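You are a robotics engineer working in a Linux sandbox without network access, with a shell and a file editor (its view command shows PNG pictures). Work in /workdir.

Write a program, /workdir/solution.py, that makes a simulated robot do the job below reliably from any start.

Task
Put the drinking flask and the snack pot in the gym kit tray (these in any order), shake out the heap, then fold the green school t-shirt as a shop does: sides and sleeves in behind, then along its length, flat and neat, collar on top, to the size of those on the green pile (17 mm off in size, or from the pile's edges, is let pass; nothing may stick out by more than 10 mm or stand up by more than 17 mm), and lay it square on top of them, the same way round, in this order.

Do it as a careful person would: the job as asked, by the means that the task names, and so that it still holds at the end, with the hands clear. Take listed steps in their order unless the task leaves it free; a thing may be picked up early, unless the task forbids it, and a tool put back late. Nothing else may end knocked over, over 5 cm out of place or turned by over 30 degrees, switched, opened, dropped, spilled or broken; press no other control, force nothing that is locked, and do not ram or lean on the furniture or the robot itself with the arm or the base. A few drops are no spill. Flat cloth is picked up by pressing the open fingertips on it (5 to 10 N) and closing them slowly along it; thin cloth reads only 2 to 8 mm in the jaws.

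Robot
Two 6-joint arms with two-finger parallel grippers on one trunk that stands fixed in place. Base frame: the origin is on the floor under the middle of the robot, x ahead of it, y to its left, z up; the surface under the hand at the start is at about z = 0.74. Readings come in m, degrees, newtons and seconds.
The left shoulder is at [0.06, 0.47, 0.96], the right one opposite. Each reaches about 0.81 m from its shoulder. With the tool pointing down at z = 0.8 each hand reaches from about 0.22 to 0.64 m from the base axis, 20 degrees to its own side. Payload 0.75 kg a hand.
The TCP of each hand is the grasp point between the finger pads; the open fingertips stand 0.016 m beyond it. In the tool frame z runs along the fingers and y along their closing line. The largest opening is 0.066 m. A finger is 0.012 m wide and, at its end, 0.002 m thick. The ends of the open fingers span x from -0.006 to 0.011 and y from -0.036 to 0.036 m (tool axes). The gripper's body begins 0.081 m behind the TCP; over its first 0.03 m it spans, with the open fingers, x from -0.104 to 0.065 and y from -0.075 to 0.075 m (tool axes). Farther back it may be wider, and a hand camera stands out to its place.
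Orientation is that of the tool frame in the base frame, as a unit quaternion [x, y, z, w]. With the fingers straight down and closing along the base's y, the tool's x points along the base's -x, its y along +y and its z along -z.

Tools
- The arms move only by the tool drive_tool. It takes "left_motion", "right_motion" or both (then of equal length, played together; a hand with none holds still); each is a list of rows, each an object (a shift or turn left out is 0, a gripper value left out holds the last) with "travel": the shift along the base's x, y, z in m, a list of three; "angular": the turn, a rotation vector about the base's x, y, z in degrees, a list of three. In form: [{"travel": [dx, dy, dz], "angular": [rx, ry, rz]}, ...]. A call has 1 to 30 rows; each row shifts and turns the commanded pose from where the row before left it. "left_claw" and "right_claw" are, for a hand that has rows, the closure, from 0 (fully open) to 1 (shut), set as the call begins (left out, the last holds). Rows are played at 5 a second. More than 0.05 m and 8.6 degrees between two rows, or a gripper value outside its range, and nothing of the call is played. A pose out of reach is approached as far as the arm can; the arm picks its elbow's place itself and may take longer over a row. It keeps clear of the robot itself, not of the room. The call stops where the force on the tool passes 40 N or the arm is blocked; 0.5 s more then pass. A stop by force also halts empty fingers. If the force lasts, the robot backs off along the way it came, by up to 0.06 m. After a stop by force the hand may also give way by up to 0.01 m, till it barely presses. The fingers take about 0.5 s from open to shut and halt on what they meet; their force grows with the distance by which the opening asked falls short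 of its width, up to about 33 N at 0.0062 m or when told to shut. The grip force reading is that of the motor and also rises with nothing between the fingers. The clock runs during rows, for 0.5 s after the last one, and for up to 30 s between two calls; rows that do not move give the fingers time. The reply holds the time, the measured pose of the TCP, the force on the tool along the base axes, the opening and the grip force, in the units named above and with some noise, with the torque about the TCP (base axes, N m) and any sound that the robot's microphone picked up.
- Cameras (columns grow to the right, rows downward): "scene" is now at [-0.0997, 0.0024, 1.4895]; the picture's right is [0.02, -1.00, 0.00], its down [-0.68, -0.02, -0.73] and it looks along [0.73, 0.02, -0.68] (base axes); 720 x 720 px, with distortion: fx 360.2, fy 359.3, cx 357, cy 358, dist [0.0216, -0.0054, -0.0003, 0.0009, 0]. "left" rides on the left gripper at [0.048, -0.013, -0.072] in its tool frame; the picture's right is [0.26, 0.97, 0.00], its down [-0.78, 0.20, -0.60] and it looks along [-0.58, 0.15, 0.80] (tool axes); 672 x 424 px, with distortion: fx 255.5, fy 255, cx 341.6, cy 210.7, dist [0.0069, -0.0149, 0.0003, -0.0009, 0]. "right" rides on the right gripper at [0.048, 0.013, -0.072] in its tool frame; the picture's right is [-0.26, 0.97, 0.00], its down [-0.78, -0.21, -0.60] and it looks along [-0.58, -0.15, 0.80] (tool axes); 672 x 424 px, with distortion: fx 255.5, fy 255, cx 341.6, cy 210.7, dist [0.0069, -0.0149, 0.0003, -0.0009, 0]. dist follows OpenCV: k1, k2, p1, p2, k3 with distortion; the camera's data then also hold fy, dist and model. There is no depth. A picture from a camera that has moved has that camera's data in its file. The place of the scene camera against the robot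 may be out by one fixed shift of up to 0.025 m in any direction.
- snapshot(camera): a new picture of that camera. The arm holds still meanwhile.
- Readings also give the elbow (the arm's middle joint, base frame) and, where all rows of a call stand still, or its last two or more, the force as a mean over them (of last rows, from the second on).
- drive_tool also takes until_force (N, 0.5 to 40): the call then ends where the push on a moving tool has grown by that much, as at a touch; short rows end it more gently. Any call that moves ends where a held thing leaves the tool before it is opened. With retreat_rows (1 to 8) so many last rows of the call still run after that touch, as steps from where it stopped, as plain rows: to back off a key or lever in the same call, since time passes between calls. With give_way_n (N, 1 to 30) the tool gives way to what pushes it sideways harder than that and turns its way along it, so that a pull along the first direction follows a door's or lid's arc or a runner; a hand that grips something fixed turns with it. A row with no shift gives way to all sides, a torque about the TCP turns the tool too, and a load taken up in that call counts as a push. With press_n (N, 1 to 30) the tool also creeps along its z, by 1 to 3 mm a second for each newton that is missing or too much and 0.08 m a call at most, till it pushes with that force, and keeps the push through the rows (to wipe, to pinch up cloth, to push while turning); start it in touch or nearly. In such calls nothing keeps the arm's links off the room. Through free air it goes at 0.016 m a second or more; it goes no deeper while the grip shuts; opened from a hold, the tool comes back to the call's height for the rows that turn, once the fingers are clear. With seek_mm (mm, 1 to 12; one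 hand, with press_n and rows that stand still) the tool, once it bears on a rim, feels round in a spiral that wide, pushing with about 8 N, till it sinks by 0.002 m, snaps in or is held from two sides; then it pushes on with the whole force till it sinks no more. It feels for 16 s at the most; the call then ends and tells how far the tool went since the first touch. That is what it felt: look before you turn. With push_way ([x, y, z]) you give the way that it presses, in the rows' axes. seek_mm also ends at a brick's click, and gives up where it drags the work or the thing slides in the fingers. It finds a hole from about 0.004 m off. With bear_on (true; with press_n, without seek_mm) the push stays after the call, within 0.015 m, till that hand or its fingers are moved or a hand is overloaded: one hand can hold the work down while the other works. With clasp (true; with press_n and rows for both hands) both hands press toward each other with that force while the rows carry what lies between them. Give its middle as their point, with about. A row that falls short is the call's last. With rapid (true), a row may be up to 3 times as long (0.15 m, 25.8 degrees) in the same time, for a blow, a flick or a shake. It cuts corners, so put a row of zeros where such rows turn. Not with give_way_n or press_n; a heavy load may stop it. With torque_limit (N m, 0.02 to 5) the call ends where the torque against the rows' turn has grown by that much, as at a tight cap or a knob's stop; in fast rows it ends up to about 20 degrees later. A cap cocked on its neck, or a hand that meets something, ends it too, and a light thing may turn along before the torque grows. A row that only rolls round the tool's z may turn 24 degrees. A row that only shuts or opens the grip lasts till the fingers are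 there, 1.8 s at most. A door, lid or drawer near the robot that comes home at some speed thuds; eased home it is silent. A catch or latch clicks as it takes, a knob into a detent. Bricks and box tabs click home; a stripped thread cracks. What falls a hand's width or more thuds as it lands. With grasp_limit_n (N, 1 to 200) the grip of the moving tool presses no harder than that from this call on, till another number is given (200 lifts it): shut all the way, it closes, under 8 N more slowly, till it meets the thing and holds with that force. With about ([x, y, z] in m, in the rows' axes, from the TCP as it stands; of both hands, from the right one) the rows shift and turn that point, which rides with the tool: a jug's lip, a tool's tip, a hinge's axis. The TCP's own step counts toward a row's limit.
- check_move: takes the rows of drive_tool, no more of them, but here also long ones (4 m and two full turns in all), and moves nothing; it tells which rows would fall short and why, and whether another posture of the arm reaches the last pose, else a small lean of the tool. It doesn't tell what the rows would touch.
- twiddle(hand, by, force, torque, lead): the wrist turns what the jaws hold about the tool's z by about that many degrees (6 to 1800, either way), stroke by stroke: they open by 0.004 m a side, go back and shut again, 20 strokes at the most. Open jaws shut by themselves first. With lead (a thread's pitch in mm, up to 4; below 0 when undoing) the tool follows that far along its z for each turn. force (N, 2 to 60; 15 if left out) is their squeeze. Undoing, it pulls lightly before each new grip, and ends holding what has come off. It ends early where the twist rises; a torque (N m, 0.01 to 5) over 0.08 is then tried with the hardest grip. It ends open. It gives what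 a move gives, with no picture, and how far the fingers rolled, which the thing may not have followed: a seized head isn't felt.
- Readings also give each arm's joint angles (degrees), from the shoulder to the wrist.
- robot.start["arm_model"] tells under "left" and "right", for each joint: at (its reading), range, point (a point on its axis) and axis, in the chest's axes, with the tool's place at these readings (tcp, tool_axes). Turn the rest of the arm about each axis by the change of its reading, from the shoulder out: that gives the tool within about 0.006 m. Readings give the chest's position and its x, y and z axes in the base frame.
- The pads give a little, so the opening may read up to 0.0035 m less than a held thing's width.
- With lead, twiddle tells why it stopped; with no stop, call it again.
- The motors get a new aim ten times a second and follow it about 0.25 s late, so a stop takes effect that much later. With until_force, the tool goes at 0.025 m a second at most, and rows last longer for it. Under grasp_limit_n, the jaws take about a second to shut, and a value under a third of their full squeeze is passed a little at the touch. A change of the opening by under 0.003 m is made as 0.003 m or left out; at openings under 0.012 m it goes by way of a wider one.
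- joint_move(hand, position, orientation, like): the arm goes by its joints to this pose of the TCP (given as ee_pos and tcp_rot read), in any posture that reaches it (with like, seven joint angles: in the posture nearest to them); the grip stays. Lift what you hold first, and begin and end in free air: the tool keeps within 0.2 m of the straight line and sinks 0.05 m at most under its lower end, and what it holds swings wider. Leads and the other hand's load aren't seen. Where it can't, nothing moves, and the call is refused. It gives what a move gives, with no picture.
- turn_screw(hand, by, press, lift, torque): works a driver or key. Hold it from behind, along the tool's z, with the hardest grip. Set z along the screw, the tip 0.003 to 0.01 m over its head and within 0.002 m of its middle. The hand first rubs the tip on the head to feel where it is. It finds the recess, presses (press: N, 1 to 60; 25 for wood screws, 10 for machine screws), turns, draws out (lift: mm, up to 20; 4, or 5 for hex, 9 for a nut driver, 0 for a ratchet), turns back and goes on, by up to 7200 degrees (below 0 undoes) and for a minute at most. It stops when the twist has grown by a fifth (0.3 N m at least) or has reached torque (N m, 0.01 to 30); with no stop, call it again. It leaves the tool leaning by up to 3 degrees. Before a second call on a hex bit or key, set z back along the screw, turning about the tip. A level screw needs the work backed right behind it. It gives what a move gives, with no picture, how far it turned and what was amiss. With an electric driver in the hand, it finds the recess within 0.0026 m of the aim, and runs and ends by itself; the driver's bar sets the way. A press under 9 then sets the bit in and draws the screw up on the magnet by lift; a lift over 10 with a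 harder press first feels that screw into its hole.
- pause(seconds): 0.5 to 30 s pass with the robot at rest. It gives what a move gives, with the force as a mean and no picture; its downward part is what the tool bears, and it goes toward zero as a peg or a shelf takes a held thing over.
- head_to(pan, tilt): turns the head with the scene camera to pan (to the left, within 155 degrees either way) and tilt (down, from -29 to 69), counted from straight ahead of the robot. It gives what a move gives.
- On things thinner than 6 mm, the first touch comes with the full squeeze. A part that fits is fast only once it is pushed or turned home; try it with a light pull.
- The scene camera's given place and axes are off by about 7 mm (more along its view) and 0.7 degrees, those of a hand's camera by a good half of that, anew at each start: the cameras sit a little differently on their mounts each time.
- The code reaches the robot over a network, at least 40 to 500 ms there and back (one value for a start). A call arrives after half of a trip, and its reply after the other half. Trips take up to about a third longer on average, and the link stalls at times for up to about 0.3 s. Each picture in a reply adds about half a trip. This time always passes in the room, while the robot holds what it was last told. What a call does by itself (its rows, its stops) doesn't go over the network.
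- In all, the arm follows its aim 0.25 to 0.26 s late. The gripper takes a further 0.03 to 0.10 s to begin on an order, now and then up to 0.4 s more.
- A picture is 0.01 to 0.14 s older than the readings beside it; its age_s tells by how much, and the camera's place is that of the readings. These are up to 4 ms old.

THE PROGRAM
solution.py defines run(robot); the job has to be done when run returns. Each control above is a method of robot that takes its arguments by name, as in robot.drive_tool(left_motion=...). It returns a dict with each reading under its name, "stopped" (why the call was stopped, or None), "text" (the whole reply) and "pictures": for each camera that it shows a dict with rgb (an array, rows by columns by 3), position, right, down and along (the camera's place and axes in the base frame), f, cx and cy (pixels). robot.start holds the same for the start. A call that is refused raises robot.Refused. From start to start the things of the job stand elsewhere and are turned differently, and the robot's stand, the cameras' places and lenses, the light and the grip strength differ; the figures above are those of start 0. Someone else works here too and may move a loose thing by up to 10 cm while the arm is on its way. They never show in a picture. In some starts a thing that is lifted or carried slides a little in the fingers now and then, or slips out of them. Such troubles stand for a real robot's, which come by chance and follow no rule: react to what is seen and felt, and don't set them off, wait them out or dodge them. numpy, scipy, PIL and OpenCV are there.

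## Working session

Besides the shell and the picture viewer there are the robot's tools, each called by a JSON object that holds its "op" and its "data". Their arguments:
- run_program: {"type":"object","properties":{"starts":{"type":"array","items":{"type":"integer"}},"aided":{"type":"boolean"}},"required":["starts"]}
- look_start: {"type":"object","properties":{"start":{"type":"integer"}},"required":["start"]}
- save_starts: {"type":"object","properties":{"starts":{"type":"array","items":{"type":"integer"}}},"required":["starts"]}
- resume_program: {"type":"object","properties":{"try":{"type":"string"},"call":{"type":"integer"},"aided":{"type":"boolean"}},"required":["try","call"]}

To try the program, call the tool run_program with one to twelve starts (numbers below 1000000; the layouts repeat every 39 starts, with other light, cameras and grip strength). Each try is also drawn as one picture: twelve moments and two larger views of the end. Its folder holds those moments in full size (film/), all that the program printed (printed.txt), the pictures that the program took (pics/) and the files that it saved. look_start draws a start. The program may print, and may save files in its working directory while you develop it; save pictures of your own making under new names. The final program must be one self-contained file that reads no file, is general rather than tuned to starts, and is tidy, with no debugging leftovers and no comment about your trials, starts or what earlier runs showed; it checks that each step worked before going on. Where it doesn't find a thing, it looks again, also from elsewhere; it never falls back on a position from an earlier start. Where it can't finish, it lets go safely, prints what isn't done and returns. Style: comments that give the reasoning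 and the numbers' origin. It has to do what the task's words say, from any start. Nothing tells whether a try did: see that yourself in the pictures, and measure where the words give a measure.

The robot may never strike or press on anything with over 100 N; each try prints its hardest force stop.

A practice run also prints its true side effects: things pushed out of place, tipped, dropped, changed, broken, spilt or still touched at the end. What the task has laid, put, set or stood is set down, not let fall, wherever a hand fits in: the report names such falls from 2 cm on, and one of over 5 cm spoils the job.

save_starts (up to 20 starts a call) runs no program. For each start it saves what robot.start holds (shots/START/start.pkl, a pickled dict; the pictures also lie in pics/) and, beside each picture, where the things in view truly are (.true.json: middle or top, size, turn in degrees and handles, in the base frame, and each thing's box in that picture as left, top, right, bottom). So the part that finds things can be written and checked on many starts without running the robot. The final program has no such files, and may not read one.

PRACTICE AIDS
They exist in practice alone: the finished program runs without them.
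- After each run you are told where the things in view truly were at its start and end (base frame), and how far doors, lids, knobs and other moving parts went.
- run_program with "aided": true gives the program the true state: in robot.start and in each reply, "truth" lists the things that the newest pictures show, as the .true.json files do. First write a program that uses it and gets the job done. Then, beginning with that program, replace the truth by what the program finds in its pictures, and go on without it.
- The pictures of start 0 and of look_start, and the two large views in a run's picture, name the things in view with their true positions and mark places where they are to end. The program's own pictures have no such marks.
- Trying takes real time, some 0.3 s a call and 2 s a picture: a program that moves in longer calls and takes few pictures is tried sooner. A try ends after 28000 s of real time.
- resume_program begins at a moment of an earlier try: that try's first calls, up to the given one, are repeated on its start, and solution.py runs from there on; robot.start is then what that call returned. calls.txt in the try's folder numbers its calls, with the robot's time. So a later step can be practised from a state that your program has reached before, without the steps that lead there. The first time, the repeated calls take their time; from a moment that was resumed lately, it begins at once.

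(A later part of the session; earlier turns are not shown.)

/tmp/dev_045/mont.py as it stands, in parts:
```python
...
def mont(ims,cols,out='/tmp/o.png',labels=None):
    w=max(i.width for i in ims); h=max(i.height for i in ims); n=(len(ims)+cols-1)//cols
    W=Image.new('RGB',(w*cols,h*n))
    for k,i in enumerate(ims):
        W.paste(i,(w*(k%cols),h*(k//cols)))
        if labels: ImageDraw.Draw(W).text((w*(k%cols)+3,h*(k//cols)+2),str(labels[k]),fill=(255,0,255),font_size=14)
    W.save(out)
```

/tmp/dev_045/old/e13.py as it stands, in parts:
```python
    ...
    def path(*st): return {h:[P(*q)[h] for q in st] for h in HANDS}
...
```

```bash
cd /workdir; cat dev/cloth.py dev/unfold.py dev/bench.py
```

```text
# ----------------------------------------------------------------------------------------------
# Seeing the shirt
# ----------------------------------------------------------------------------------------------
CELL = 0.002
PLAN = np.stack(np.meshgrid(np.arange(0.19, 0.93, CELL), np.arange(-0.46, 0.52, CELL), indexing="ij"), -1)


def from_plan(cells):
    return PLAN[0, 0] + np.asarray(cells, float) * CELL


def to_plan(points):
    return (np.asarray(points, float) - PLAN[0, 0]) / CELL


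def resampled(ring, step):
    """Evenly spaced points round a closed outline."""
    ring = np.vstack([ring, ring[:1]])
    run = np.r_[0, np.cumsum(np.linalg.norm(np.diff(ring, axis=0), axis=1))]
    return np.stack([np.interp(np.arange(0, run[-1], step), run, part) for part in ring.T], -1)


# The flat shirt, measured in the head's picture: (up from the hem, to the left of the middle line).
# Hem corner, armpit, the sleeve's two corners, shoulder and the neck's point.
HALF = np.array([(0, 0.154), (0.24, 0.158), (0.232, 0.198), (0.322, 0.255), (0.376, 0.147), (0.42, 0.051)])
SHIRT_LONG = HALF[-1, 0]
EDGE = resampled(np.vstack([HALF, (0.40, 0), HALF[::-1] * (1, -1)]), 0.004)
# The corners that it is handled by, each with a point 3 cm in along the corner's bisector.
CORNERS = {(name, side): np.array([tip, tip + 0.03 * way(inwards)]) * (1, side) for side in (1, -1)
           for name, tip, inwards in (("hem", HALF[0], -45), ("sleeve", HALF[3], -105))}


def printed(green, rgb):
    """The yellow sun and the white letters: holes in the green that hold far more red than it does."""
    cloth = green > 0.5
    red = rgb[..., 0].astype(float)
    return ndimage.binary_fill_holes(cloth) & ~cloth & (red > min(2 * np.median(np.r_[red[cloth], 0]) + 20, 235))


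class Cloth:
    """The shirt as the head sees it, drawn from straight above as if it were `height` thick."""

    def __init__(self, view, balance, pile, height, on_pile=False):
        """The pile is blanked out; with `on_pile`, all but the pile and 10 cm around it."""
        ground, margin = np.dstack([PLAN, np.full(PLAN.shape[:2], TABLE + height)]), 0.2 if on_pile else 0.02
        hull = cv2.convexHull(view.pixel(placed(box(PILE_LONG + margin, PILE_WIDE + margin, 0, PILE_TALL), pile)).astype(np.int32))
        green = likeness(view, balance, *GREEN)
        green *= cv2.fillConvexPoly(np.zeros_like(green), hull, 1) == on_pile
        self.green = view.sample(green, ground)
        self.rgb = view.sample(view.rgb, ground)
        parts, count = ndimage.label(ndimage.binary_closing(self.green > 0.5, iterations=2))
        sizes = np.bincount(parts.ravel(), minlength=2)[1:]
        self.mask = ndimage.binary_fill_holes(parts == 1 + np.argmax(sizes))
        self.area = self.mask.sum() * CELL ** 2
        if self.area < 0.008:
            raise Trouble("the shirt is not to be seen")
        self.points = PLAN[self.mask]
        self.outside = (ndimage.distance_transform_edt(~self.mask) - ndimage.distance_transform_edt(self.mask)) * CELL
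        self.middle = self.points.mean(0)
        self.print = PLAN[printed(self.green, self.rgb) & self.mask]
        outline = max(cv2.findContours(self.mask.astype(np.uint8), cv2.RETR_EXTERNAL, cv2.CHAIN_APPROX_NONE)[0], key=len)
        self.outline = resampled(ndimage.gaussian_filter1d(from_plan(outline[:, 0, ::-1]), 1.5, axis=0, mode="wrap"), CELL)

    def inwards(self, point, radius=0.04):
        """From a point of the outline into the cloth."""
        return unit(self.points[np.linalg.norm(self.points - point, axis=1) < radius].mean(0) - point)

    def corners(self, radius=0.04):
        """The outline's points where the cloth fills under 140 degrees of a circle round them."""
        disc = cv2.getStructuringElement(cv2.MORPH_ELLIPSE, (2 * round(radius / CELL) + 1,) * 2).astype(np.float32)
        filled = cv2.filter2D(self.mask.astype(np.float32), -1, disc / disc.sum())
        angles = 360 * ndimage.map_coordinates(filled, to_plan(self.outline).T, order=1)
        sharpest = (angles == ndimage.minimum_filter1d(angles, 31, mode="wrap")) & (angles < 140)
        return self.outline[sharpest], angles[sharpest]

    def tips(self, point):
        """The outline's points that lie farther from `point` than their neighbours, farthest first."""
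        far = np.linalg.norm(self.outline - point, axis=1)
        peaks = np.flatnonzero(far == ndimage.maximum_filter1d(far, 41, mode="wrap"))
        return self.outline[peaks[np.argsort(-far[peaks])]]

    def corner_near(self, tip, inner):
        """The outline's corner that is expected at `tip`, pointing away from `inner`; or None."""
        near = self.outline[np.linalg.norm(self.outline - tip, axis=1) < 0.035]
        return near[np.argmax(near @ (tip - inner))] if len(near) else None

    def pose_from_grips(self, left, right):
        """Laid down from two grips, the shirt lies doubled along the line between them. The pair of
        points on its edge that best explains the outline tells which part lies where. Returns
        the pose of the part that reaches farthest towards the robot, and the mean misfit."""
        span, across = np.linalg.norm(left - right), unit(left - right)
        bins = np.arange(0.07, span - 0.04, 0.01)

        def free_edge(points, start, line):
            edge = np.zeros(len(bins) + 1)
            np.maximum.at(edge, np.digitize((points - start) @ line, bins), np.abs(beside(points, start, line)))
            return edge[1:-1]

        def misfit(pair):
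            line = unit(pair[0] - pair[1])
            gaps = free_edge(EDGE, pair.mean(0) - line * span / 2, line) - seen
            # The crease may have rolled by some 2 cm either way.
            return np.minimum(np.abs(gaps - np.clip(np.median(gaps), -0.02, 0.03)), 0.03).mean()

        seen = free_edge(self.points, right, across)
        grips = np.array([point + unit((0.22, 0) - point) * 0.018 for point in EDGE[::2]])
        pairs = [np.array([first, second]) for first in grips[grips[:, 1] >= 0] for second in grips
                 if -0.025 < np.linalg.norm(first - second) - min(span, 0.48) < 0.05]
        pair = min(pairs, key=misfit)
        error, depths = misfit(pair), beside(EDGE, pair[1], unit(pair[0] - pair[1]))
        if depths.max() > -depths.min():
            pair = pair * (1, -1)
        yaw = bearing(across) - bearing(pair[0] - pair[1])
        pose = np.r_[(left + right) / 2 - turned(pair.mean(0), yaw), yaw]
        return self.fit(pose, EDGE[beside(on_shirt(pose, EDGE), right, across) < -0.06]), error

    def gaps(self, points):
        """How far these points lie outside the cloth."""
        return ndimage.map_coordinates(self.outside, to_plan(points).T, order=1, mode="nearest")

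    def fit(self, pose, edge=EDGE):
        """The pose near this one that lays these points of the flat shirt's edge on the outline."""
        for scale in (0.02, 0.005):
            pose = pose + optimize.least_squares(lambda step: self.gaps(on_shirt(pose + step, edge)), np.zeros(3),
                                                 loss="cauchy", f_scale=scale, x_scale=(0.01, 0.01, 3)).x
        return pose

    def nearest(self, point):
        return self.outline[np.argmin(np.linalg.norm(self.outline - point, axis=1))]

    def sides(self, pose, stations):
        """How far the cloth reaches to the right and left of the pose's line, at each station along it."""
        along, aside = in_shirt(pose, self.points).T
        bands = [aside[np.abs(along - station) < 0.012] for station in stations]
        return np.array([(band.min(), band.max()) if len(band) else (0, 0) for band in bands]) + (-CELL / 2, CELL / 2)

    def oblong(self, yaw):
        """The shirt with its sides folded in, its collar roughly towards `yaw`: the pose of the middle of
        its straight end, its length, and its widths from that end to the collar."""
        pose = np.r_[self.middle, yaw]
        for _ in range(3):
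            along, aside = in_shirt(pose, self.points).T
            # A corner that stands up seems to lie farther off, so the middle one of five ends counts.
            first = np.median([np.min(along[np.abs(aside - band) < 0.01], initial=along.mean())
                               for band in np.linspace(-0.06, 0.06, 5)]) - CELL / 2
            last = np.percentile(along, 99.9)
            stations = np.linspace(first + 0.04, last - 0.04, 7)
            sides = self.sides(pose, stations)
            slope, aside = np.polyfit(stations - first, sides.mean(1), 1)
            pose = np.r_[on_shirt(pose, (first, aside)), pose[2] + math.degrees(slope)]
        return pose, last - first, sides[:, 1] - sides[:, 0]


def beside(points, start, line):
    """How far the points lie to the right of this line."""
    return (points - start) @ (line[1], -line[0])


def on_shirt(pose, points):
    """Where points of the flat shirt lie; its pose is the middle of the hem and the collar's bearing."""
    return pose[:2] + np.asarray(points) @ np.array([way(pose[2]), way(pose[2] + 90)])


def in_shirt(pose, points):
    return (np.asarray(points)[..., :2] - pose[:2]) @ np.array([way(pose[2]), way(pose[2] + 90)]).T


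def from_other_end(pose, length):
    return np.r_[on_shirt(pose, (length, 0)), wrap(pose[2] + 180)]


def see_shirt(bench, height=0.005):
    return Cloth(bench.look(), bench.balance, bench.pile, height)


def see_pile(bench):
    """The pile, drawn at the height of a third shirt's edges, and the middle of the print on top."""
    top = Cloth(bench.look(), bench.balance, bench.pile, PILE_TOP + 0.02, on_pile=True)
    if len(top.print) < 200:
        raise Trouble("no print shows on top of the pile")
    return top, top.print.mean(0)


# ----------------------------------------------------------------------------------------------
# Shaking out the heap
# ----------------------------------------------------------------------------------------------
PACKET_WIDE, PACKET_LONG = 0.187, 0.224     # the shirts on the pile, as the head measures them
HEM_WIDE = 0.157        # turned over, the hem spreads by some 25 mm, and it must not show beside the chest
FOLD_LINE = (0.077, 0.102)      # from the middle line to the pinches for a side fold, at hem and shoulder
BY_EDGE = (0.135, 0.135)        # the same for pinches just inside the hem's corner and the shoulder's seam


def draw_out(bench):
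    """The left hand lifts the shirt, shakes it and draws it across the table. What trails is the
    point farthest from the grip, so a corner of the hem or the end of a sleeve."""
    # The way is 0.1 m longer than the shirt, which pulls out a tip that has landed tucked under.
    start, end = np.array([0.28, -0.09]), np.array([0.62, 0.39])

    def over(share, height):
        return aloft("left", start + (end - start) * share, height)

    lift(bench, {"left": [over(0.2, 0.56)]})
    shake(bench, {"left": over(0.2, 0.56)}, times=2)
    carry(bench, {"left": [over(0, 0.53), over(0.15, 0.42), over(0.6, 0.14), over(1, 0.025)]}, speed=0.3)


def loose_ends(cloth):
    """The heap's corners that the left hand reaches, those that stick out farthest first."""
    # On its far side the heap's outline is that of its top, with bare table at the seeming place.
    corners = [point for point in cloth.corners(0.03)[0] if cloth.inwards(point)[0] > -0.6]
    corners.sort(key=lambda point: -np.linalg.norm(point - cloth.middle))
    return [point for point in corners + [cloth.nearest(SHOULDER["left"][:2])] if in_reach("left", point)]


def take_both_ends(bench, cloth, tips):
    """The left hand draws the shirt out by the first of these tips, and the right one takes what trails."""
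    # From a corner, the shirt trails by 0.48 m, or by down to 0.38 m if its end stays curled.
    for enough in (0.375, 0.34, 0.32, 0.30):
        tips = [point for point in tips if in_reach("left", point)]
        if not tips:
            raise Trouble("the shirt is out of reach")
        log('ONE', np.round(tips[0], 3))  #dbg
        take_hold(bench, {"left": tip_grip(cloth, tips[0])})
        draw_out(bench)
        cloth = see_shirt(bench)
        tips = cloth.tips(bench.spot("left"))
        lengths = np.linalg.norm(tips - bench.spot("left"), axis=1)
        log('strip', np.round(tips[:3], 3).tolist(), np.round(lengths[:3], 3))  #dbg
        ends = [point for point in tips[lengths > enough] if in_reach("right", point)]
        if ends:
            return take_hold(bench, {"right": tip_grip(cloth, ends[0])})
        let_go(bench, ["left"])
    raise Trouble("the heap does not come apart")


def lay_by_ends(bench):
    """Held by two points, the shirt is shaken and laid away from the robot, so that what hung lowest
    lies where both hands reach it."""
    paths = abreast(hang_taut(bench, -0.14), LAY_NEAR)
    paths["left"][-1][0][1] -= 0.025    # slack, or it would spring away when one hand lets go
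    spread(bench, paths)


def better_grip(bench, cloth):
    """Which hand is to take which part of the shirt next, and by what grip; None if the outline makes
    no sense. Held by its diagonal, the shirt lies doubled, and the shoulder above the held hem corner
    sticks out. Held by both sleeves, it lies open with the hem towards the robot."""
    left, right = bench.spot("left"), bench.spot("right")
    pose, misfit = cloth.pose_from_grips(left, right)
    held = dict(zip(HANDS, in_shirt(pose, [left, right])))
    log('found', round(misfit, 4), np.round(pose, 3), np.round(in_shirt(pose, [left, right]), 3).tolist())  #dbg
    low, high = sorted(HANDS, key=lambda hand: held[hand][0])
    if held[low][0] < 0.09:
        side = np.sign(held[low][1])
        hand, part, tip = high, "shoulder", on_shirt(pose, (0.382, BY_EDGE[1] * side))
        point, inwards = cloth.nearest(tip), unit(bench.spot(low) - tip)
        # If the other half reaches over the new line between the hands, it may stay hung over it.
        line = unit(held[high] - held[low])
        shoulder, hem = (abs(wrap(bearing(spot - held[low]) - bearing(line)))
                         for spot in (in_shirt(pose, tip), CORNERS["hem", -side][0]))
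        log('clear', round(shoulder - hem))  #dbg
        safe = shoulder > hem - 18      # degrees; the fit is good to 10, and a corner of 4 cm slips off
    else:
        tip, inner = on_shirt(pose, CORNERS["hem", np.sign(held["left"][1])])
        hand, part, point, inwards = "left", "hem", cloth.corner_near(tip, inner), unit(inner - tip)
        safe = point is not None and held[low][0] > 0.2
    if misfit > 0.011 or not safe or np.linalg.norm(point - tip) > 0.035 or not in_reach(hand, point):
        return None
    return hand, part, (point, inwards, bearing(inwards))


def shake_out(bench):
    """Ends with the shirt held along one side. Returns the hand at the hem and the one at the shoulder."""
    cloth = see_shirt(bench, 0.012)
    take_both_ends(bench, cloth, loose_ends(cloth))
    for attempt in range(7):
        lay_by_ends(bench)
        cloth = see_shirt(bench)
        better = better_grip(bench, cloth)
        if better is None:
            # Whatever the hands hold, the part that hung lowest is a true corner to start from.
            lowest = cloth.tips((bench.spot("left") + bench.spot("right")) / 2 + (0.3, 0))
            log('AGAIN')  #dbg
            let_go(bench, HANDS)
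            bench.park(["right"])
            take_both_ends(bench, cloth, lowest)
            continue
        hand, part, grip = better
        log('NEXT', hand, part, np.round(grip[0], 3))  #dbg
        let_go(bench, [hand])
        take_hold(bench, {hand: grip})
        if part == "shoulder":
            return OTHER[hand], hand
    raise Trouble("the shirt does not fall open")




# ----------------------------------------------------------------------------------------------
# The robot at its table
# ----------------------------------------------------------------------------------------------
PARK = {"left": at((0.33, 0.40), 0.22), "right": at((0.33, -0.42), 0.22)}   # hides nothing from the head
BOARD_SIDE = ((0.52, -0.28), 0.28)      # where the right hand can work: middle and radius
FOUND = 0.35                            # least outline fit; things in full view reach 0.5 to 0.9


def closure(opening):
    return 1 - min(opening / 0.066, 1)


class Bench(Arms):
    """The arms together with the head camera, which is calibrated on their own fingertips."""

    def __init__(self, robot):
        super().__init__(robot)
        self.fix, self.balance = np.zeros(6), np.ones(3)       # the head camera's error and colour cast
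        self.mount, self.hand_balance = 0.0, np.ones(3)         # the same for the right hand's camera
        self.pile, self.pile_drawn = None, 0.0      # its pose, and how far it has been pushed to the left

    def look(self):
        return View(self.picture("scene"), self.fix)

    def lag(self, hand):
        """How far the soft arm rests from its command."""
        return self.tip(hand) - self.aim[hand][0]

    def go(self, paths, **options):
        """A move that has to arrive."""
        stop = self.move(paths, **options)
        if stop:
            raise Trouble(f"a move was stopped: {stop}")

    def spot(self, hand):
        return self.tip(hand)[:2]

    def span(self):
        return np.linalg.norm(self.spot("left") - self.spot("right"))

    def press(self, hands, force, rows, **options):
        """Feels down for what is below. The command creeps on under the tips, by 1 mm for 1.2 N."""
        stop = self.move({hand: [(None, None)] for hand in hands}, rows=[rows],
                         press_n=force, push_way=[0, 0, -1], **options)
        for hand in hands:
            self.aim[hand] = (np.r_[self.aim[hand][0][:2], self.tip(hand)[2] - force / 1200], self.aim[hand][1])
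        return stop

    def grip(self, hands, opening, rows=4):
        """The rows move by a hair: in still ones the robot waits up to 5 s on fingers that creep."""
        return self.move({hand: [(self.aim[hand][0] - UP * 0.0011 * (1 - row % 2), None) for row in range(rows)]
                          for hand in hands}, claw=closure(opening))

    def park(self, hands=HANDS):
        """Straight up off whatever is below, then aside. The way point between them makes a wrist that
        is wound up by half a turn or more go back the way it came."""
        paths = {}
        for hand in hands:
            tip, turn = self.aim[hand]
            above, (_, _, roll, _, spin) = at(tip, max(tip[2] - TABLE, 0.14)), posture(hand, tip, turn)
            unwound = turn * Rotation.from_euler("z", -(roll + spin) / 2, degrees=True)
            paths[hand] = [(above, None), ((above + PARK[hand]) / 2, blend(unwound, tool(), 0.25)), (PARK[hand], tool())]
        self.go(paths, claw=0)

    def calibrate(self):
        """The head camera's data are out by up to 5 cm on the table. The fingertips, held just over
        its bare parts, near and far, tie the picture to the arms."""
        self.reply = self.robot.head_to(pan=0, tilt=45)
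        stations = [{"left": (0.29, 0.37), "right": (0.28, -0.10)}, {"left": (0.56, 0.38), "right": (0.47, -0.12)}]
        facing = tool(0, -15)       # leant towards the head, the fingers are seen at full length
        shots = []
        for aside in (0, 0.02, -0.02):
            for station in stations:
                self.go({hand: [(at(self.aim[hand][0], max(self.aim[hand][0][2] - TABLE, 0.15)), None),
                                (at(np.add(xy, (-abs(aside), aside)), 0.15), facing),
                                (at(np.add(xy, (-abs(aside), aside)), 0.02), None)]
                         for hand, xy in station.items()}, claw=0)
                picture = self.picture("scene")
                shots += [(hand, View(picture), self.tip(hand), self.turn(hand), self.opening(hand)) for hand in HANDS]
            sightings = see_fingertips(shots)
            if len(sightings) >= 4:
                fix, offset, misses = fit_camera(picture, sightings)
                if np.sum(misses < 2) >= 4:
                    self.fix, self.offset, self.balance = fix, offset, table_grey(View(picture, fix))
                    close = self.hand_view()
                    self.hand_balance = table_grey(close)
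                    self.mount = finger_gap_offset(close, self.tip("right"), self.turn("right"))
                    for hand in HANDS:
                        self.aim[hand] = (self.aim[hand][0] + offset[hand], self.aim[hand][1])
                    return
        raise Trouble("the head camera does not find the fingertips")

    def hand_view(self):
        """From the right hand. Its camera sits up to a centimetre off its given place."""
        return View(self.picture("right"), np.r_[self.offset["right"] - self.turn("right").apply((0, self.mount, 0)), 0, 0, 0])

    def find(self, name, view=None, near=BOARD_SIDE, least=FOUND):
        """The pose of a solid thing. What the head misses, hidden or washed out by the light, the right
        hand's camera looks for too. Then the arms move, and both look again."""
        for station in (at((0.50, -0.28), 0.17), PARK["right"], at((0.46, -0.15), 0.2), None):
            view = view or self.look()
            pose, fit = locate(view, self.balance, name, *near)
            if fit > least:
                return pose
            close = self.hand_view()
            pose, fit = locate(close, self.hand_balance, name, *near)
            if fit > FOUND:
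                # That camera's aim is out by some degrees; the tray, seen by both, tells how much.
                (here, first), (there, second) = (locate(*camera, "tray", *BOARD_SIDE)
                                                  for camera in ((view, self.balance), (close, self.hand_balance)))
                agreed = min(first, second) > FOUND and np.linalg.norm(here[:2] - there[:2]) < 0.04
                return pose + (here - there) * agreed
            if station is not None:
                self.go({hand: [(self.aim[hand][0] + UP * 0.05, None), end]
                         for hand, end in zip(HANDS, ((PARK["left"], tool()), (station, tool(0, 10))))})
            view, near = None, BOARD_SIDE
        raise Trouble(f"the {name} is not to be seen")

    def see_from_hand(self, colour, around):
        """Where the right hand's camera sees the middle of this colour, near the point `around` and on
        its level; None if it doesn't."""
        view = self.hand_view()
        ground = np.asarray(around) + np.c_[square(0.06, 0.002), np.zeros(61 * 61)]
        weights = view.sample(likeness(view, self.hand_balance, *colour), ground[None])[0]
        return weights @ ground / weights.sum() if weights.sum() > 60 else None
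```

```bash
cd /tmp/t; cat ends.py eg.py | head -80; python3 ends.py 046 17,37,6,40,10,2; ls /workdir/runs/046_start40 /workdir/runs/035_start46 /workdir/runs/037_start46
```

```text
"""ends.py RUN s1,s2.. : overhead hand pictures + head top view of the end state"""
import sys,re; sys.path.insert(0,'/workdir/dev')
from off import *
ns=load('motion','camera')
ims=[];T=[]
for s in sys.argv[2].split(','):
    d=rundir(sys.argv[1],s); fix=cal(d)[0]; P=pickle.load(open(d+'/pics.pkl','rb'))
    R=[p for p in P if 'right' in p['file']][-2:]
    for p in R[:1]:
        im=Image.open(f"{d}/pics/{p['file']}").convert('RGB').crop((170,0,520,330)).resize((525,495),Image.LANCZOS); ims.append(im); T.append(s+' '+p['file'][:3])
    p=[p for p in P if 'scene' in p['file']][-1]
    v=ns['View'](picture(f"{d}/pics/{p['file']}"),fix)
    c=v.pixel(np.array([0.38,-0.32,0.79])); ims.append(Image.fromarray(v.rgb).crop((int(c[0]-85),int(c[1]-80),int(c[0]+85),int(c[1]+80))).resize((525,495),Image.LANCZOS)); T.append(s+' head')
mont(ims,4,'/tmp/p.png',T)
"""eg.py RUN s1,s2..: end game stages: packet, gripped, hanging, at release, laid"""
import sys,re; sys.path.insert(0,'/workdir/dev')
from off import *
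ns=load('motion','camera')
ims=[];T=[]
for s in sys.argv[2].split(','):
    d=rundir(sys.argv[1],s); fix=cal(d)[0]; P=pickle.load(open(d+'/pics.pkl','rb'))
    L=open(d+'/log.txt').read(); k=L.rindex('\nPACKET'); n0=re.findall(r'pic (\d+)_scene',L[:k])[-1]
    ns_=[n0]+re.findall(r'pic (\d+)_scene',L[k:])[:4]
    for i,n in enumerate(ns_):
        p=[p for p in P if p['file']==n+'_scene.png'][0]
        v=ns['View'](picture(f"{d}/pics/{p['file']}"),fix)
        t=[t for t in p['truth'] or [] if t['name']=='green school t-shirt']
        if i==2:
            c=v.pixel((np.array(p['reply']['left_ee_pos'])+p['reply']['right_ee_pos'])/2); im=Image.fromarray(v.rgb).crop((int(c[0]-70),int(c[1]-60),int(c[0]+70),int(c[1]+80))).resize((375,375),Image.LANCZOS)
        else:
            x,y,h=((0.19,0.49),(-0.15,0.15),0.015) if i<2 else ((0.22,0.52),(-0.40,-0.10),0.07)
            im,dr,to=plan(ns,v,x=x,y=y,px=0.0008,h=h)
            for t_ in t:
                for k,c in enumerate(t_['own_corners']+[t_['neck']]):
                    u,w=to(c); dr.ellipse((u-2,w-2,u+2,w+2),outline=(255,255,255)); dr.text((u+4,w),'HHSSN'[k]+'%d'%round((c[2]-.74)*1000),fill=(255,255,255))
            if i==4:
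                for q in p['truth'] or []:
                    if q['name']=='folded green t-shirt' and q['centre'][2]>0.77:
                        a=np.radians(q['yaw']+90); R=np.array([[np.cos(a),np.sin(a)],[-np.sin(a),np.cos(a)]])
                        dr.polygon([to(c) for c in np.array([(1,1),(1,-1),(-1,-1),(-1,1)])*(0.1145,0.0945)@R+q['centre'][:2]],outline=(255,0,255))
        ims.append(im); T.append(f"{s} {n} "+(str(t[0]['top_z']) if t else ''))
mont(ims,5,'/tmp/p.png',T)
/workdir/runs/035_start46:
cal.pkl
calls.txt
film
film.png
log.txt
pics
pics.pkl
pile.pkl
printed.txt
solution.py
states.pkl

/workdir/runs/037_start46:
cal.pkl
calls.txt
film
film.png
log.txt
pics
pics.pkl
pile.pkl
printed.txt
solution.py
states.pkl

/workdir/runs/046_start40:
cal.pkl
calls.txt
film
film.png
log.txt
pics
pics.pkl
pile.pkl
printed.txt
solution.py
states.pkl
```

View /tmp/p.png

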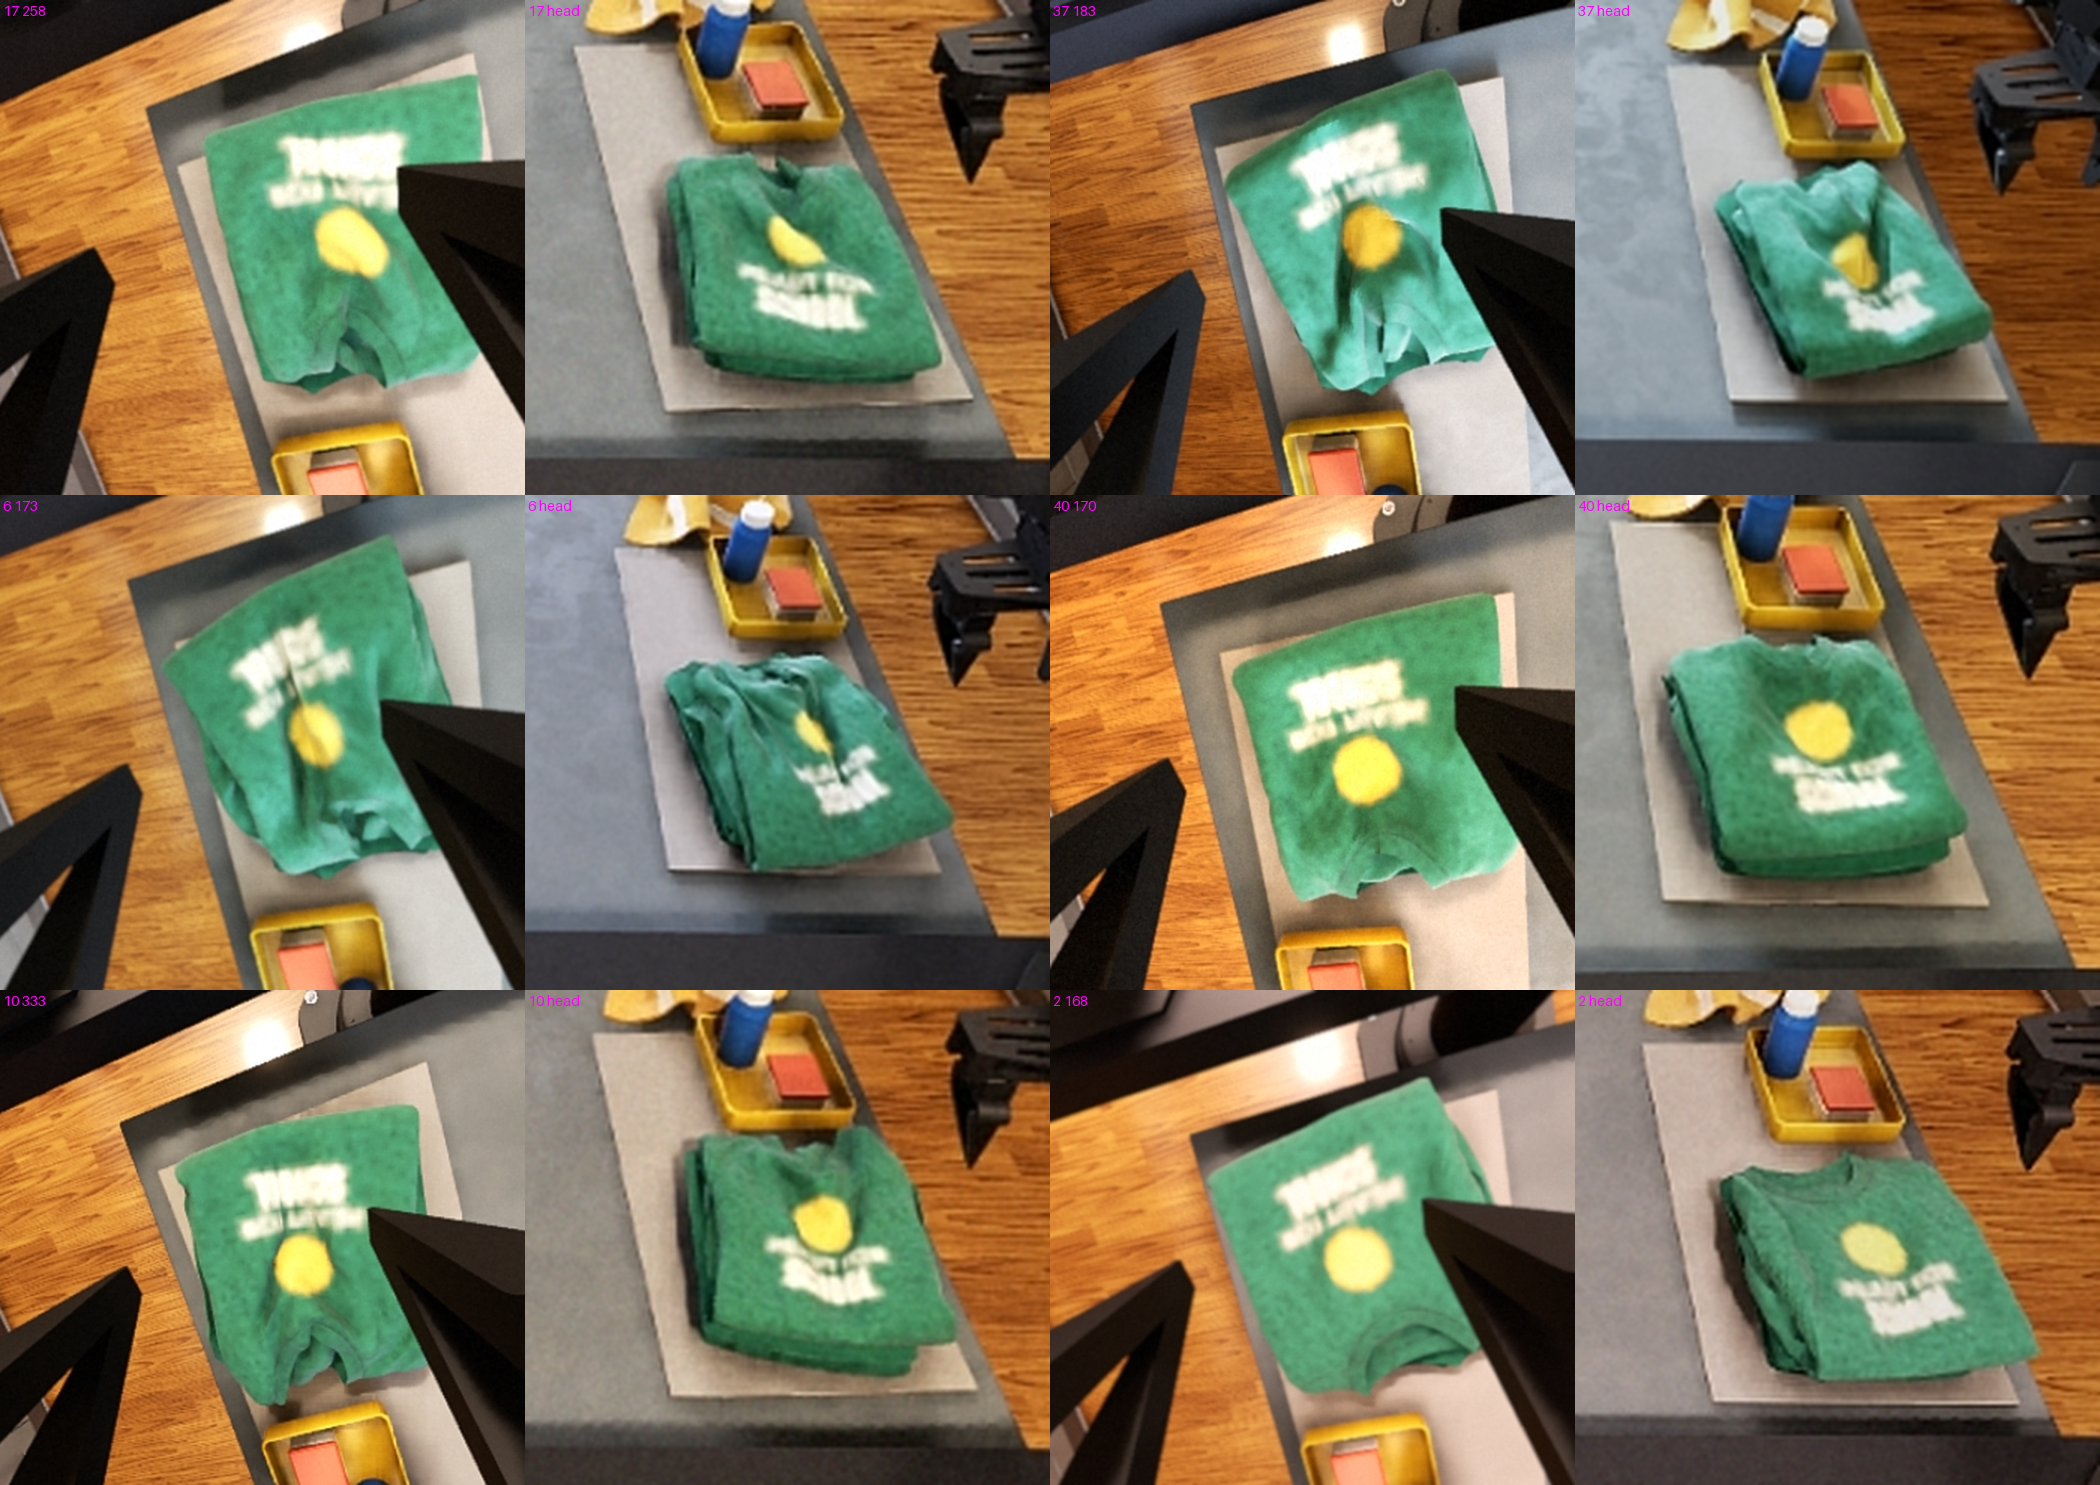

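```bash
cd /workdir/runs; for r in 028 029 030 031 032 033 034 035 036 037 038 039 040 041 042 043; do echo "== $r $(ls -d ${r}_*)"; grep -v '^\[\|  pic\|  locate' ${r}_start46/log.txt | cut -c1-220 | tail -5; done; awk '/development only/{f=1} f' 036_start46/solution.py | sed -n '/^PAT\|^def run/,$p' | head -80
```

```text
== 028 028_start43
028_start46
SIDE2 [ 0.315 -0.247]
STRIP [ 0.372 -0.12  88.462] 0.426 [0.197 0.198 0.196 0.197 0.194 0.194 0.193]
STRIP [  0.622   0.    178.847] 0.407 [0.184 0.192 0.194 0.19  0.188 0.188 0.186]
PACKET [ 0.223  0.014 -1.503] 0.249 [0.201 0.203 0.202 0.196 0.192 0.184 0.187]
EASE 0.0 [58] pile [ 0.37  -0.285 -0.049] half 0.077
== 029 029_start46
EASE 0.2 [58] pile [ 0.37  -0.285 -0.049] half 0.069
END shirt [0.344, -0.287, 0.803] [[0.253, -0.201, 0.797], [0.264, -0.387, 0.814], [0.428, -0.38, 0.799], [0.439, -0.201, 0.812]] 0.837
END pile [([0.378, -0.296, 0.777], -90.0), ([0.388, -0.293, 0.756], -93.0)]
NUDGE shirt [0.347, -0.29, 0.802] [[0.254, -0.201, 0.8], [0.268, -0.388, 0.805], [0.46, -0.353, 0.812], [0.422, -0.19, 0.799]] 0.83
NUDGE pile [([0.378, -0.296, 0.777], -90.0), ([0.388, -0.293, 0.756], -93.0)]
== 030 030_start46
    ~~~~~~~~^^^^^^^^^^^^^^^^^^
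  File "solution.py", line 436, in go
    raise Trouble(f"a move was stopped: {stop}")
<run_path>.Trouble: a move was stopped: stopped in row 15 (left hand): the held thing left the tool; the commanded pose is now the measured one

== 031 031_start46
    ~~~~~~~~^^^^^^^^^^^^^^^^^^
  File "solution.py", line 436, in go
    raise Trouble(f"a move was stopped: {stop}")
<run_path>.Trouble: a move was stopped: out of reach

== 032 032_start46
STRIP [  0.622   0.    178.852] 0.407 [0.184 0.192 0.194 0.19  0.188 0.188 0.186]
PACKET [ 0.232  0.013 -0.247] 0.225 [0.204 0.204 0.206 0.206 0.206 0.204 0.206]
END 46 59 pile [ 0.37  -0.285 -0.049] half 0.078
END shirt [0.351, -0.315, 0.8] [[0.257, -0.399, 0.801], [0.446, -0.438, 0.75], [0.476, -0.275, 0.796], [0.27, -0.21, 0.804]] 0.839
END pile [([0.378, -0.296, 0.777], -90.0), ([0.388, -0.293, 0.756], -93.0)]
== 033 033_start46
STRIP [  0.622   0.    178.853] 0.407 [0.184 0.192 0.194 0.19  0.188 0.188 0.186]
PACKET [ 0.232  0.011 -0.253] 0.227 [0.202 0.204 0.206 0.206 0.206 0.204 0.2  ]
END [-0.013  0.032  0.   ] 52 pile [ 0.37  -0.285 -0.049] half 0.086
END shirt [0.326, -0.231, 0.793] [[0.221, -0.272, 0.785], [0.44, -0.383, 0.791], [0.46, -0.193, 0.785], [0.271, -0.133, 0.756]] 0.831
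END pile [([0.378, -0.296, 0.777], -90.0), ([0.388, -0.293, 0.756], -93.0)]
== 034 034_start46
resume at 176.6 ['arm_model', 'chest axes', 'chest position', 'clock']
STRIP [  0.622   0.    178.853] 0.407 [0.184 0.192 0.194 0.19  0.188 0.188 0.186]
PACKET [4.57000e-01 8.00000e-03 1.78216e+02] 0.223 [0.204 0.209 0.211 0.214 0.216 0.212 0.206]
END shirt [0.358, -0.293, 0.807] [[0.27, -0.378, 0.806], [0.444, -0.369, 0.789], [0.475, -0.247, 0.817], [0.273, -0.201, 0.806]] 0.839
END pile [([0.378, -0.296, 0.777], -90.0), ([0.388, -0.293, 0.756], -93.0)]
== 035 035_start46
  station 0.08 0.123 aside 0.0
  station 0.045 0.093 aside 0.0
  station 0.018 0.068 aside 0.0
END shirt [0.362, -0.277, 0.796] [[0.27, -0.18, 0.8], [0.268, -0.364, 0.801], [0.47, -0.39, 0.793], [0.457, -0.164, 0.78]] 0.828
END pile [([0.378, -0.296, 0.777], -90.0), ([0.388, -0.293, 0.756], -93.0)]
== 036 036_start46
                  ~~~~~~~~~^^^^^^^^^^^^^^^^^^^^^^^^^^^^^^^^^^^^^^^^^^^^^^^^^
  File "solution.py", line 155, in plan
    raise Trouble("no smooth way for the wrist")
<run_path>.Trouble: no smooth way for the wrist

== 037 037_start46
LAID shirt [0.34, -0.211, 0.806] [[0.301, -0.121, 0.801], [0.253, -0.301, 0.796], [0.464, -0.312, 0.796], [0.443, -0.133, 0.79]] 0.848
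LAID pile [([0.377, -0.235, 0.777], -86.0), ([0.39, -0.23, 0.756], -86.0)]
PUSHED [-0.001  0.004  0.006]
END shirt [0.352, -0.272, 0.806] [[0.305, -0.184, 0.797], [0.269, -0.365, 0.807], [0.485, -0.362, 0.795], [0.45, -0.185, 0.792]] 0.848
END pile [([0.387, -0.284, 0.777], -86.0), ([0.39, -0.233, 0.756], -87.0)]
== 038 038_start46
LAID pile [([0.372, -0.241, 0.777], -87.0), ([0.384, -0.24, 0.756], -90.0)]
GROUND [ 0.36  -0.114  0.737] 0.013
PUSHED [-0.007 -0.005 -0.009]
END shirt [0.356, -0.287, 0.803] [[0.261, -0.197, 0.794], [0.284, -0.384, 0.806], [0.46, -0.383, 0.789], [0.453, -0.193, 0.799]] 0.831
END pile [([0.376, -0.297, 0.777], -86.0), ([0.389, -0.294, 0.756], -89.0)]
== 039 039_start46
NEAR pile [([0.371, -0.239, 0.777], -87.0), ([0.383, -0.239, 0.756], -90.0)]
PACKET [ 0.238  0.023 -1.864] 0.22 [0.204 0.207 0.208 0.21  0.211 0.211 0.209]
END pile [ 0.366 -0.231  1.881] half 0.08
LAID shirt [0.35, -0.231, 0.804] [[0.256, -0.144, 0.797], [0.277, -0.332, 0.81], [0.466, -0.308, 0.795], [0.436, -0.126, 0.79]] 0.833
LAID pile [([0.371, -0.239, 0.777], -87.0), ([0.383, -0.239, 0.756], -90.0)]
== 040 040_start46
NEAR pile [([0.37, -0.232, 0.777], -87.0), ([0.382, -0.232, 0.756], -90.0)]
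PACKET [ 0.257  0.02  -1.478] 0.22 [0.202 0.206 0.207 0.21  0.21  0.208 0.201]
END pile [ 0.364 -0.224  1.948] half 0.07
LAID shirt [0.346, -0.232, 0.801] [[0.253, -0.148, 0.813], [0.266, -0.338, 0.793], [0.488, -0.314, 0.786], [0.452, -0.114, 0.784]] 0.831
LAID pile [([0.37, -0.232, 0.777], -87.0), ([0.382, -0.232, 0.756], -90.0)]
== 041 041_start46
NEAR pile [([0.374, -0.259, 0.777], -87.0), ([0.386, -0.26, 0.756], -91.0)]
PACKET [ 0.231  0.016 -4.146] 0.237 [0.198 0.198 0.197 0.195 0.193 0.188 0.19 ]
END pile [ 0.369 -0.252  0.928] half 0.058
LAID shirt [0.386, -0.336, 0.788] [[0.3, -0.425, 0.769], [0.479, -0.439, 0.742], [0.494, -0.256, 0.799], [0.29, -0.241, 0.801]] 0.823
LAID pile [([0.374, -0.259, 0.777], -87.0), ([0.386, -0.26, 0.756], -91.0)]
== 042 042_start46
                   ~~~~~~~~~~~^^^^^^^
  File "solution.py", line 1280, in take_packet
    raise Trouble("the fingers get no hold of the folded shirt")
<run_path>.Trouble: the fingers get no hold of the folded shirt

== 043 043_start46
NEAR pile [([0.374, -0.26, 0.777], -87.0), ([0.385, -0.261, 0.756], -91.0)]
PACKET [ 0.226  0.019 -5.047] 0.233 [0.199 0.201 0.2   0.197 0.197 0.188 0.191]
END pile [ 0.368 -0.252  1.17 ] half 0.055
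LAID shirt [0.356, -0.251, 0.801] [[0.252, -0.165, 0.793], [0.274, -0.353, 0.8], [0.475, -0.321, 0.804], [0.455, -0.155, 0.798]] 0.825
LAID pile [([0.374, -0.258, 0.777], -87.0), ([0.385, -0.259, 0.756], -91.0)]
def run(robot):
    b=resumed(robot,'028_start46')
    fold_length(b,*see_strip(b,180))
    b.park(); come=draw_pile_near(b); pile_truth('NEAR')
    lay_on_pile(b); pile_truth('LAID')
    b.park(['left']); push_pile(b,-come); b.look(); pile_truth('END')
```

```bash
cd /workdir/runs; python3 -c "
from PIL import Image
ims=[Image.open(f'{r}_start46/film.png').convert('RGB') for r in ('035','036','037')]
print([i.size for i in ims])
"; for r in 035 036 037; do ls ${r}_start46/pics | grep png | tr '\n' ' '; echo; done; sed -n '/^# Onto the pile/,/^# The job/p' 037_start46/solution.py
```

```text
[(1280, 1000), (1280, 1000), (1280, 1000)]
129_scene.png 136_scene.png 139_scene.png 144_scene.png 146_scene.png 148_scene.png 150_scene.png 152_scene.png 156_scene.png 157_left.png 
129_scene.png 136_scene.png 140_scene.png 144_scene.png 145_scene.png 
129_scene.png 136_scene.png 139_scene.png 143_scene.png 144_scene.png 154_scene.png 156_scene.png 159_scene.png 163_scene.png 164_left.png 170_scene.png 
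```

```bash
cd /workdir/runs; grep -n "^def lay_on_pile" -B45 -A70 035_start46/solution.py | sed -n 1,170p; python3 -c "
from PIL import Image
import sys; sys.path.insert(0,'/workdir/dev')
from off import *
ims=[];T=[]
for r in ('035','037'):
    import glob
    for f in sorted(glob.glob(f'{r}_start46/pics/*.png'))[1:]:
        im=Image.open(f).convert('RGB')
        im=im.crop((300,250,600,520)).resize((420,378),Image.LANCZOS) if 'scene' in f else im.resize((420,265))
        ims.append(im);T.append(r+' '+f[-14:])
mont(ims,5,'/tmp/p.png',T)
"
```

```text
1166-    for hand, side in zip(HANDS, sides):
1167-        inwards = way(pose[2] + 45 * SIDE[hand])
1168-        grips[hand] = (on_shirt(pose, (0, side)) - inwards * 0.002, inwards, bearing(inwards) + 90)
1169-    return grips
1170-
1171-
1172-def turn_strip(bench, collar_hand):
1173-    """Both hands reach both of its ends only if it lies straight ahead. Returns its picture and pose."""
1174-    sense = SIDE[collar_hand]
1175-    cloth, pose = see_strip(bench, 90 * sense)
1176-    for attempt in range(3):
1177-        slide_strip(bench, pose, sense)
1178-        cloth, pose = see_strip(bench, 180 * sense)
1179-        if abs(wrap(pose[2] - 180)) < 8 and all(in_reach(hand, point + inwards * INSET)
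1180-                                                for hand, (point, inwards, _) in end_grips(cloth, pose).items()):
1181-            return cloth, pose
1182-    raise Trouble("the shirt does not slide into place")
1183-
1184-
1185-def fold_length(bench, cloth, pose):
1186-    """The hem goes over onto the shoulders, so the sleeves stay flat where they lie."""
1187-    take_hold(bench, end_grips(cloth, pose), 0.05)
1188-    # Held nearly as wide as it lies, the hem does not sag, and its plies stay together.
1189-    frame, half = from_other_end(pose, SHIRT_LONG), np.ptp(cloth.sides(pose, [0.03])) / 2 - 0.011
1190-    # Drawn out a little first, the strip lies taut and leaves room at the platform for the next grip.
1191-    drawn = np.mean([in_shirt(frame, bench.spot(hand))[0] for hand in HANDS]) + 0.05
1192-    end = drawn - 2 * (SHIRT_LONG - PACKET_LONG - 0.016)        # the grip and the crease take up the rest
1193-    # The hem comes down steeply, as it would drag the lower half along once it lay on it.
1194-    # Its last centimetre does just that, which smooths it.
1195-    stations = [(drawn, 0.035, 135, 30)] * 2 + [(end + ahead, *rest) for ahead, *rest in (
1196-        (0.31, 0.11, 118, 42), (0.19, 0.16, 90, 40), (0.075, 0.135, 62, 38), (0.022, 0.07, 45, 36), (0, 0.025, 40, 34), (-0.012, 0.02, 38, 34))]
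1197-    carry(bench, {hand: [(at(on_shirt(frame, (ahead, half * SIDE[hand])), height),
1198-                          side_turn(hand, frame[2] - 90 * SIDE[hand], roll, lean) if ahead < drawn else None)
1199-                         for ahead, height, roll, lean in stations] for hand in HANDS}, speed=0.14)
1200-    bench.look()  #dbg
1201-    wipe_off(bench, {hand: way(frame[2] + 150 * SIDE[hand]) * 1.3 for hand in HANDS},
1202-             {hand: (at((0.34, 0.19 * SIDE[hand]), 0.13), side_turn(hand, -90 * SIDE[hand], 90, 15)) for hand in HANDS}, rise=0.008)
1203-
1204-
1205-def side_turn(hand, towards, roll, lean):
1206-    """The tool's turn for a hand that points `towards` the cloth from its side. `roll` runs from 180
1207-    to 0 degrees as the cloth is turned over."""
1208-    return tool(towards - SIDE[hand] * (90 - roll), lean, towards)
1209-
1210-
1211:def lay_on_pile(bench):
1212-    """Lifted by the corners of its crease, the packet hangs flat. Its collar is set down beyond the
1213-    pile's far edge and the crease drawn to the near one, which turns it face up and smooths it."""
1214-    cloth = see_shirt(bench, 0.012)
1215-    pose, length, widths = cloth.oblong(180)
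1216-    pose, length = np.r_[on_shirt(pose, (0.008, 0)), pose[2]], length - 0.008       # the crease hides so much table
1217-    log('PACKET', np.round(pose, 3).tolist(), round(length, 3), np.round(widths, 3))  #dbg
1218-    if abs(length - PACKET_LONG) > 0.03 or np.abs(widths - PACKET_WIDE).max() > 0.04:
1219-        raise Trouble("the length is not folded neatly")
1220-    take_hold(bench, end_grips(cloth, pose), 0.05)
1221-    bench.look()  #dbg
1222-    half, top, hanging = bench.span() / 2 + 0.006, BOARD + PILE_TALL, length - 0.025
1223-    start = np.r_[(bench.spot("left") + bench.spot("right")) / 2, pose[2] - 180]
1224-
1225-    def hands_at(frame, ahead, height, roll):
1226-        """Beyond the pile's middle the left arm is too short, so both hands keep as far left as it needs."""
1227-        for aside in np.arange(0, 0.15, 0.002):
1228-            left, right = (on_shirt(frame, (ahead, aside + half * SIDE[hand])) for hand in HANDS)
1229-            if np.linalg.norm(left - SHOULDER["left"][:2]) < min(0.752 + 0.17 * height, 0.775):
1230-                log('  station', round(ahead, 3), round(height, 3), 'aside', round(aside, 3))  #dbg
1231-                # So near its own shoulder, the right wrist cannot roll as far.
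1232-                return {"left": (at(left, height), side_turn("left", outwards("left", left), roll, 35 + 60 * height)),
1233-                        "right": (at(right, height), tool(frame[2] + 180 - max(roll, 55), 6 + 100 * height, frame[2] + 70))}
1234-        raise Trouble("the pile is out of the left hand's reach")
1235-
1236-    def follow(frame, stations, speed):
1237-        steps = [hands_at(frame, *station) for station in stations]
1238-        carry(bench, {hand: [step[hand] for step in steps] for hand in HANDS}, speed=speed)
1239-
1240-    over = top + hanging + 0.05
1241-    follow(start, [(0, 0.06, 125), (-0.02, 0.16, 100), (-0.03, over, 85)], 0.13)
1242-    seen, fit = locate(bench.look(), bench.balance, "pile", bench.pile, 0.13)
1243-    if fit > FOUND and np.linalg.norm(seen[:2] - bench.pile[:2]) > 0.012:
1244-        bench.pile = seen
1245-    crease = np.r_[on_shirt(bench.pile, (0.008 - length / 2, 0)), bench.pile[2]]
1246-    follow(crease, [(length + 0.025, over - 0.02, 85), (length + 0.025, top + hanging - 0.015, 85)], 0.13)
1247-    bench.look()  #dbg
1248-    follow(crease, [(length - 0.015, top + hanging - 0.04, 80), (length - 0.06, top + 0.125, 70), (0.12, top + 0.10, 60)], 0.1)
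1249-    bench.look()  #dbg
1250-    follow(crease, [(0.08, top + 0.075, 48), (0.045, top + 0.045, 36), (0.018, top + 0.02, 25)], 0.1)
1251-    bench.look()  #dbg
1252-    wipe_off(bench, {hand: way(crease[2] + 125 * SIDE[hand]) for hand in HANDS},
1253-             {"left": (at((0.38, -0.02), 0.13), tool(-90, 35)), "right": (PARK["right"] + (0, -0.13, 0), tool(40))}, rise=0.008)
1254-    bench.grip(["left"], 0.066); bench.look(); bench.picture("left")  #dbg
1255-
1256-
1257-# ----------------------------------------------------------------------------------------------
1258-# The job
1259-# ----------------------------------------------------------------------------------------------
1260-def lay_aside(bench):
1261-    """Whatever cloth is held comes down on the bare table; then the hands let go and make way."""
1262-    held = holding(bench)
1263-    if held:
1264-        shift = np.array([0, max(-0.08 - min(bench.spot(hand)[1] for hand in held), 0), 0])
1265-        ends = {hand: np.clip(bench.tip(hand) + shift, (0.28, -1, 0), (0.55, 0.42, 2)) for hand in held}
1266-        bench.move({hand: [(np.maximum(ends[hand], (0, -1, TABLE + 0.1)), None), (at(ends[hand], 0.03), None)] for hand in held})
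1267-    let_go(bench, HANDS)
1268-    bench.park()
1269-
1270-
1271-def fold_shirt(bench, attempts):
1272-    for attempt in range(attempts):
1273-        try:
1274-            bench.pile = bench.find("pile", near=((0.38, -0.31), 0.13))
1275-            pickle.dump(bench.pile, open('pile.pkl', 'wb'))  #dbg
1276-            hands = shake_out(bench)
1277-            second_side(bench, hands, *first_side(bench, *hands))
1278-            bench.late = True  #dbg
1279-            fold_length(bench, *turn_strip(bench, hands[1]))
1280-            lay_on_pile(bench)
1281-            return
```

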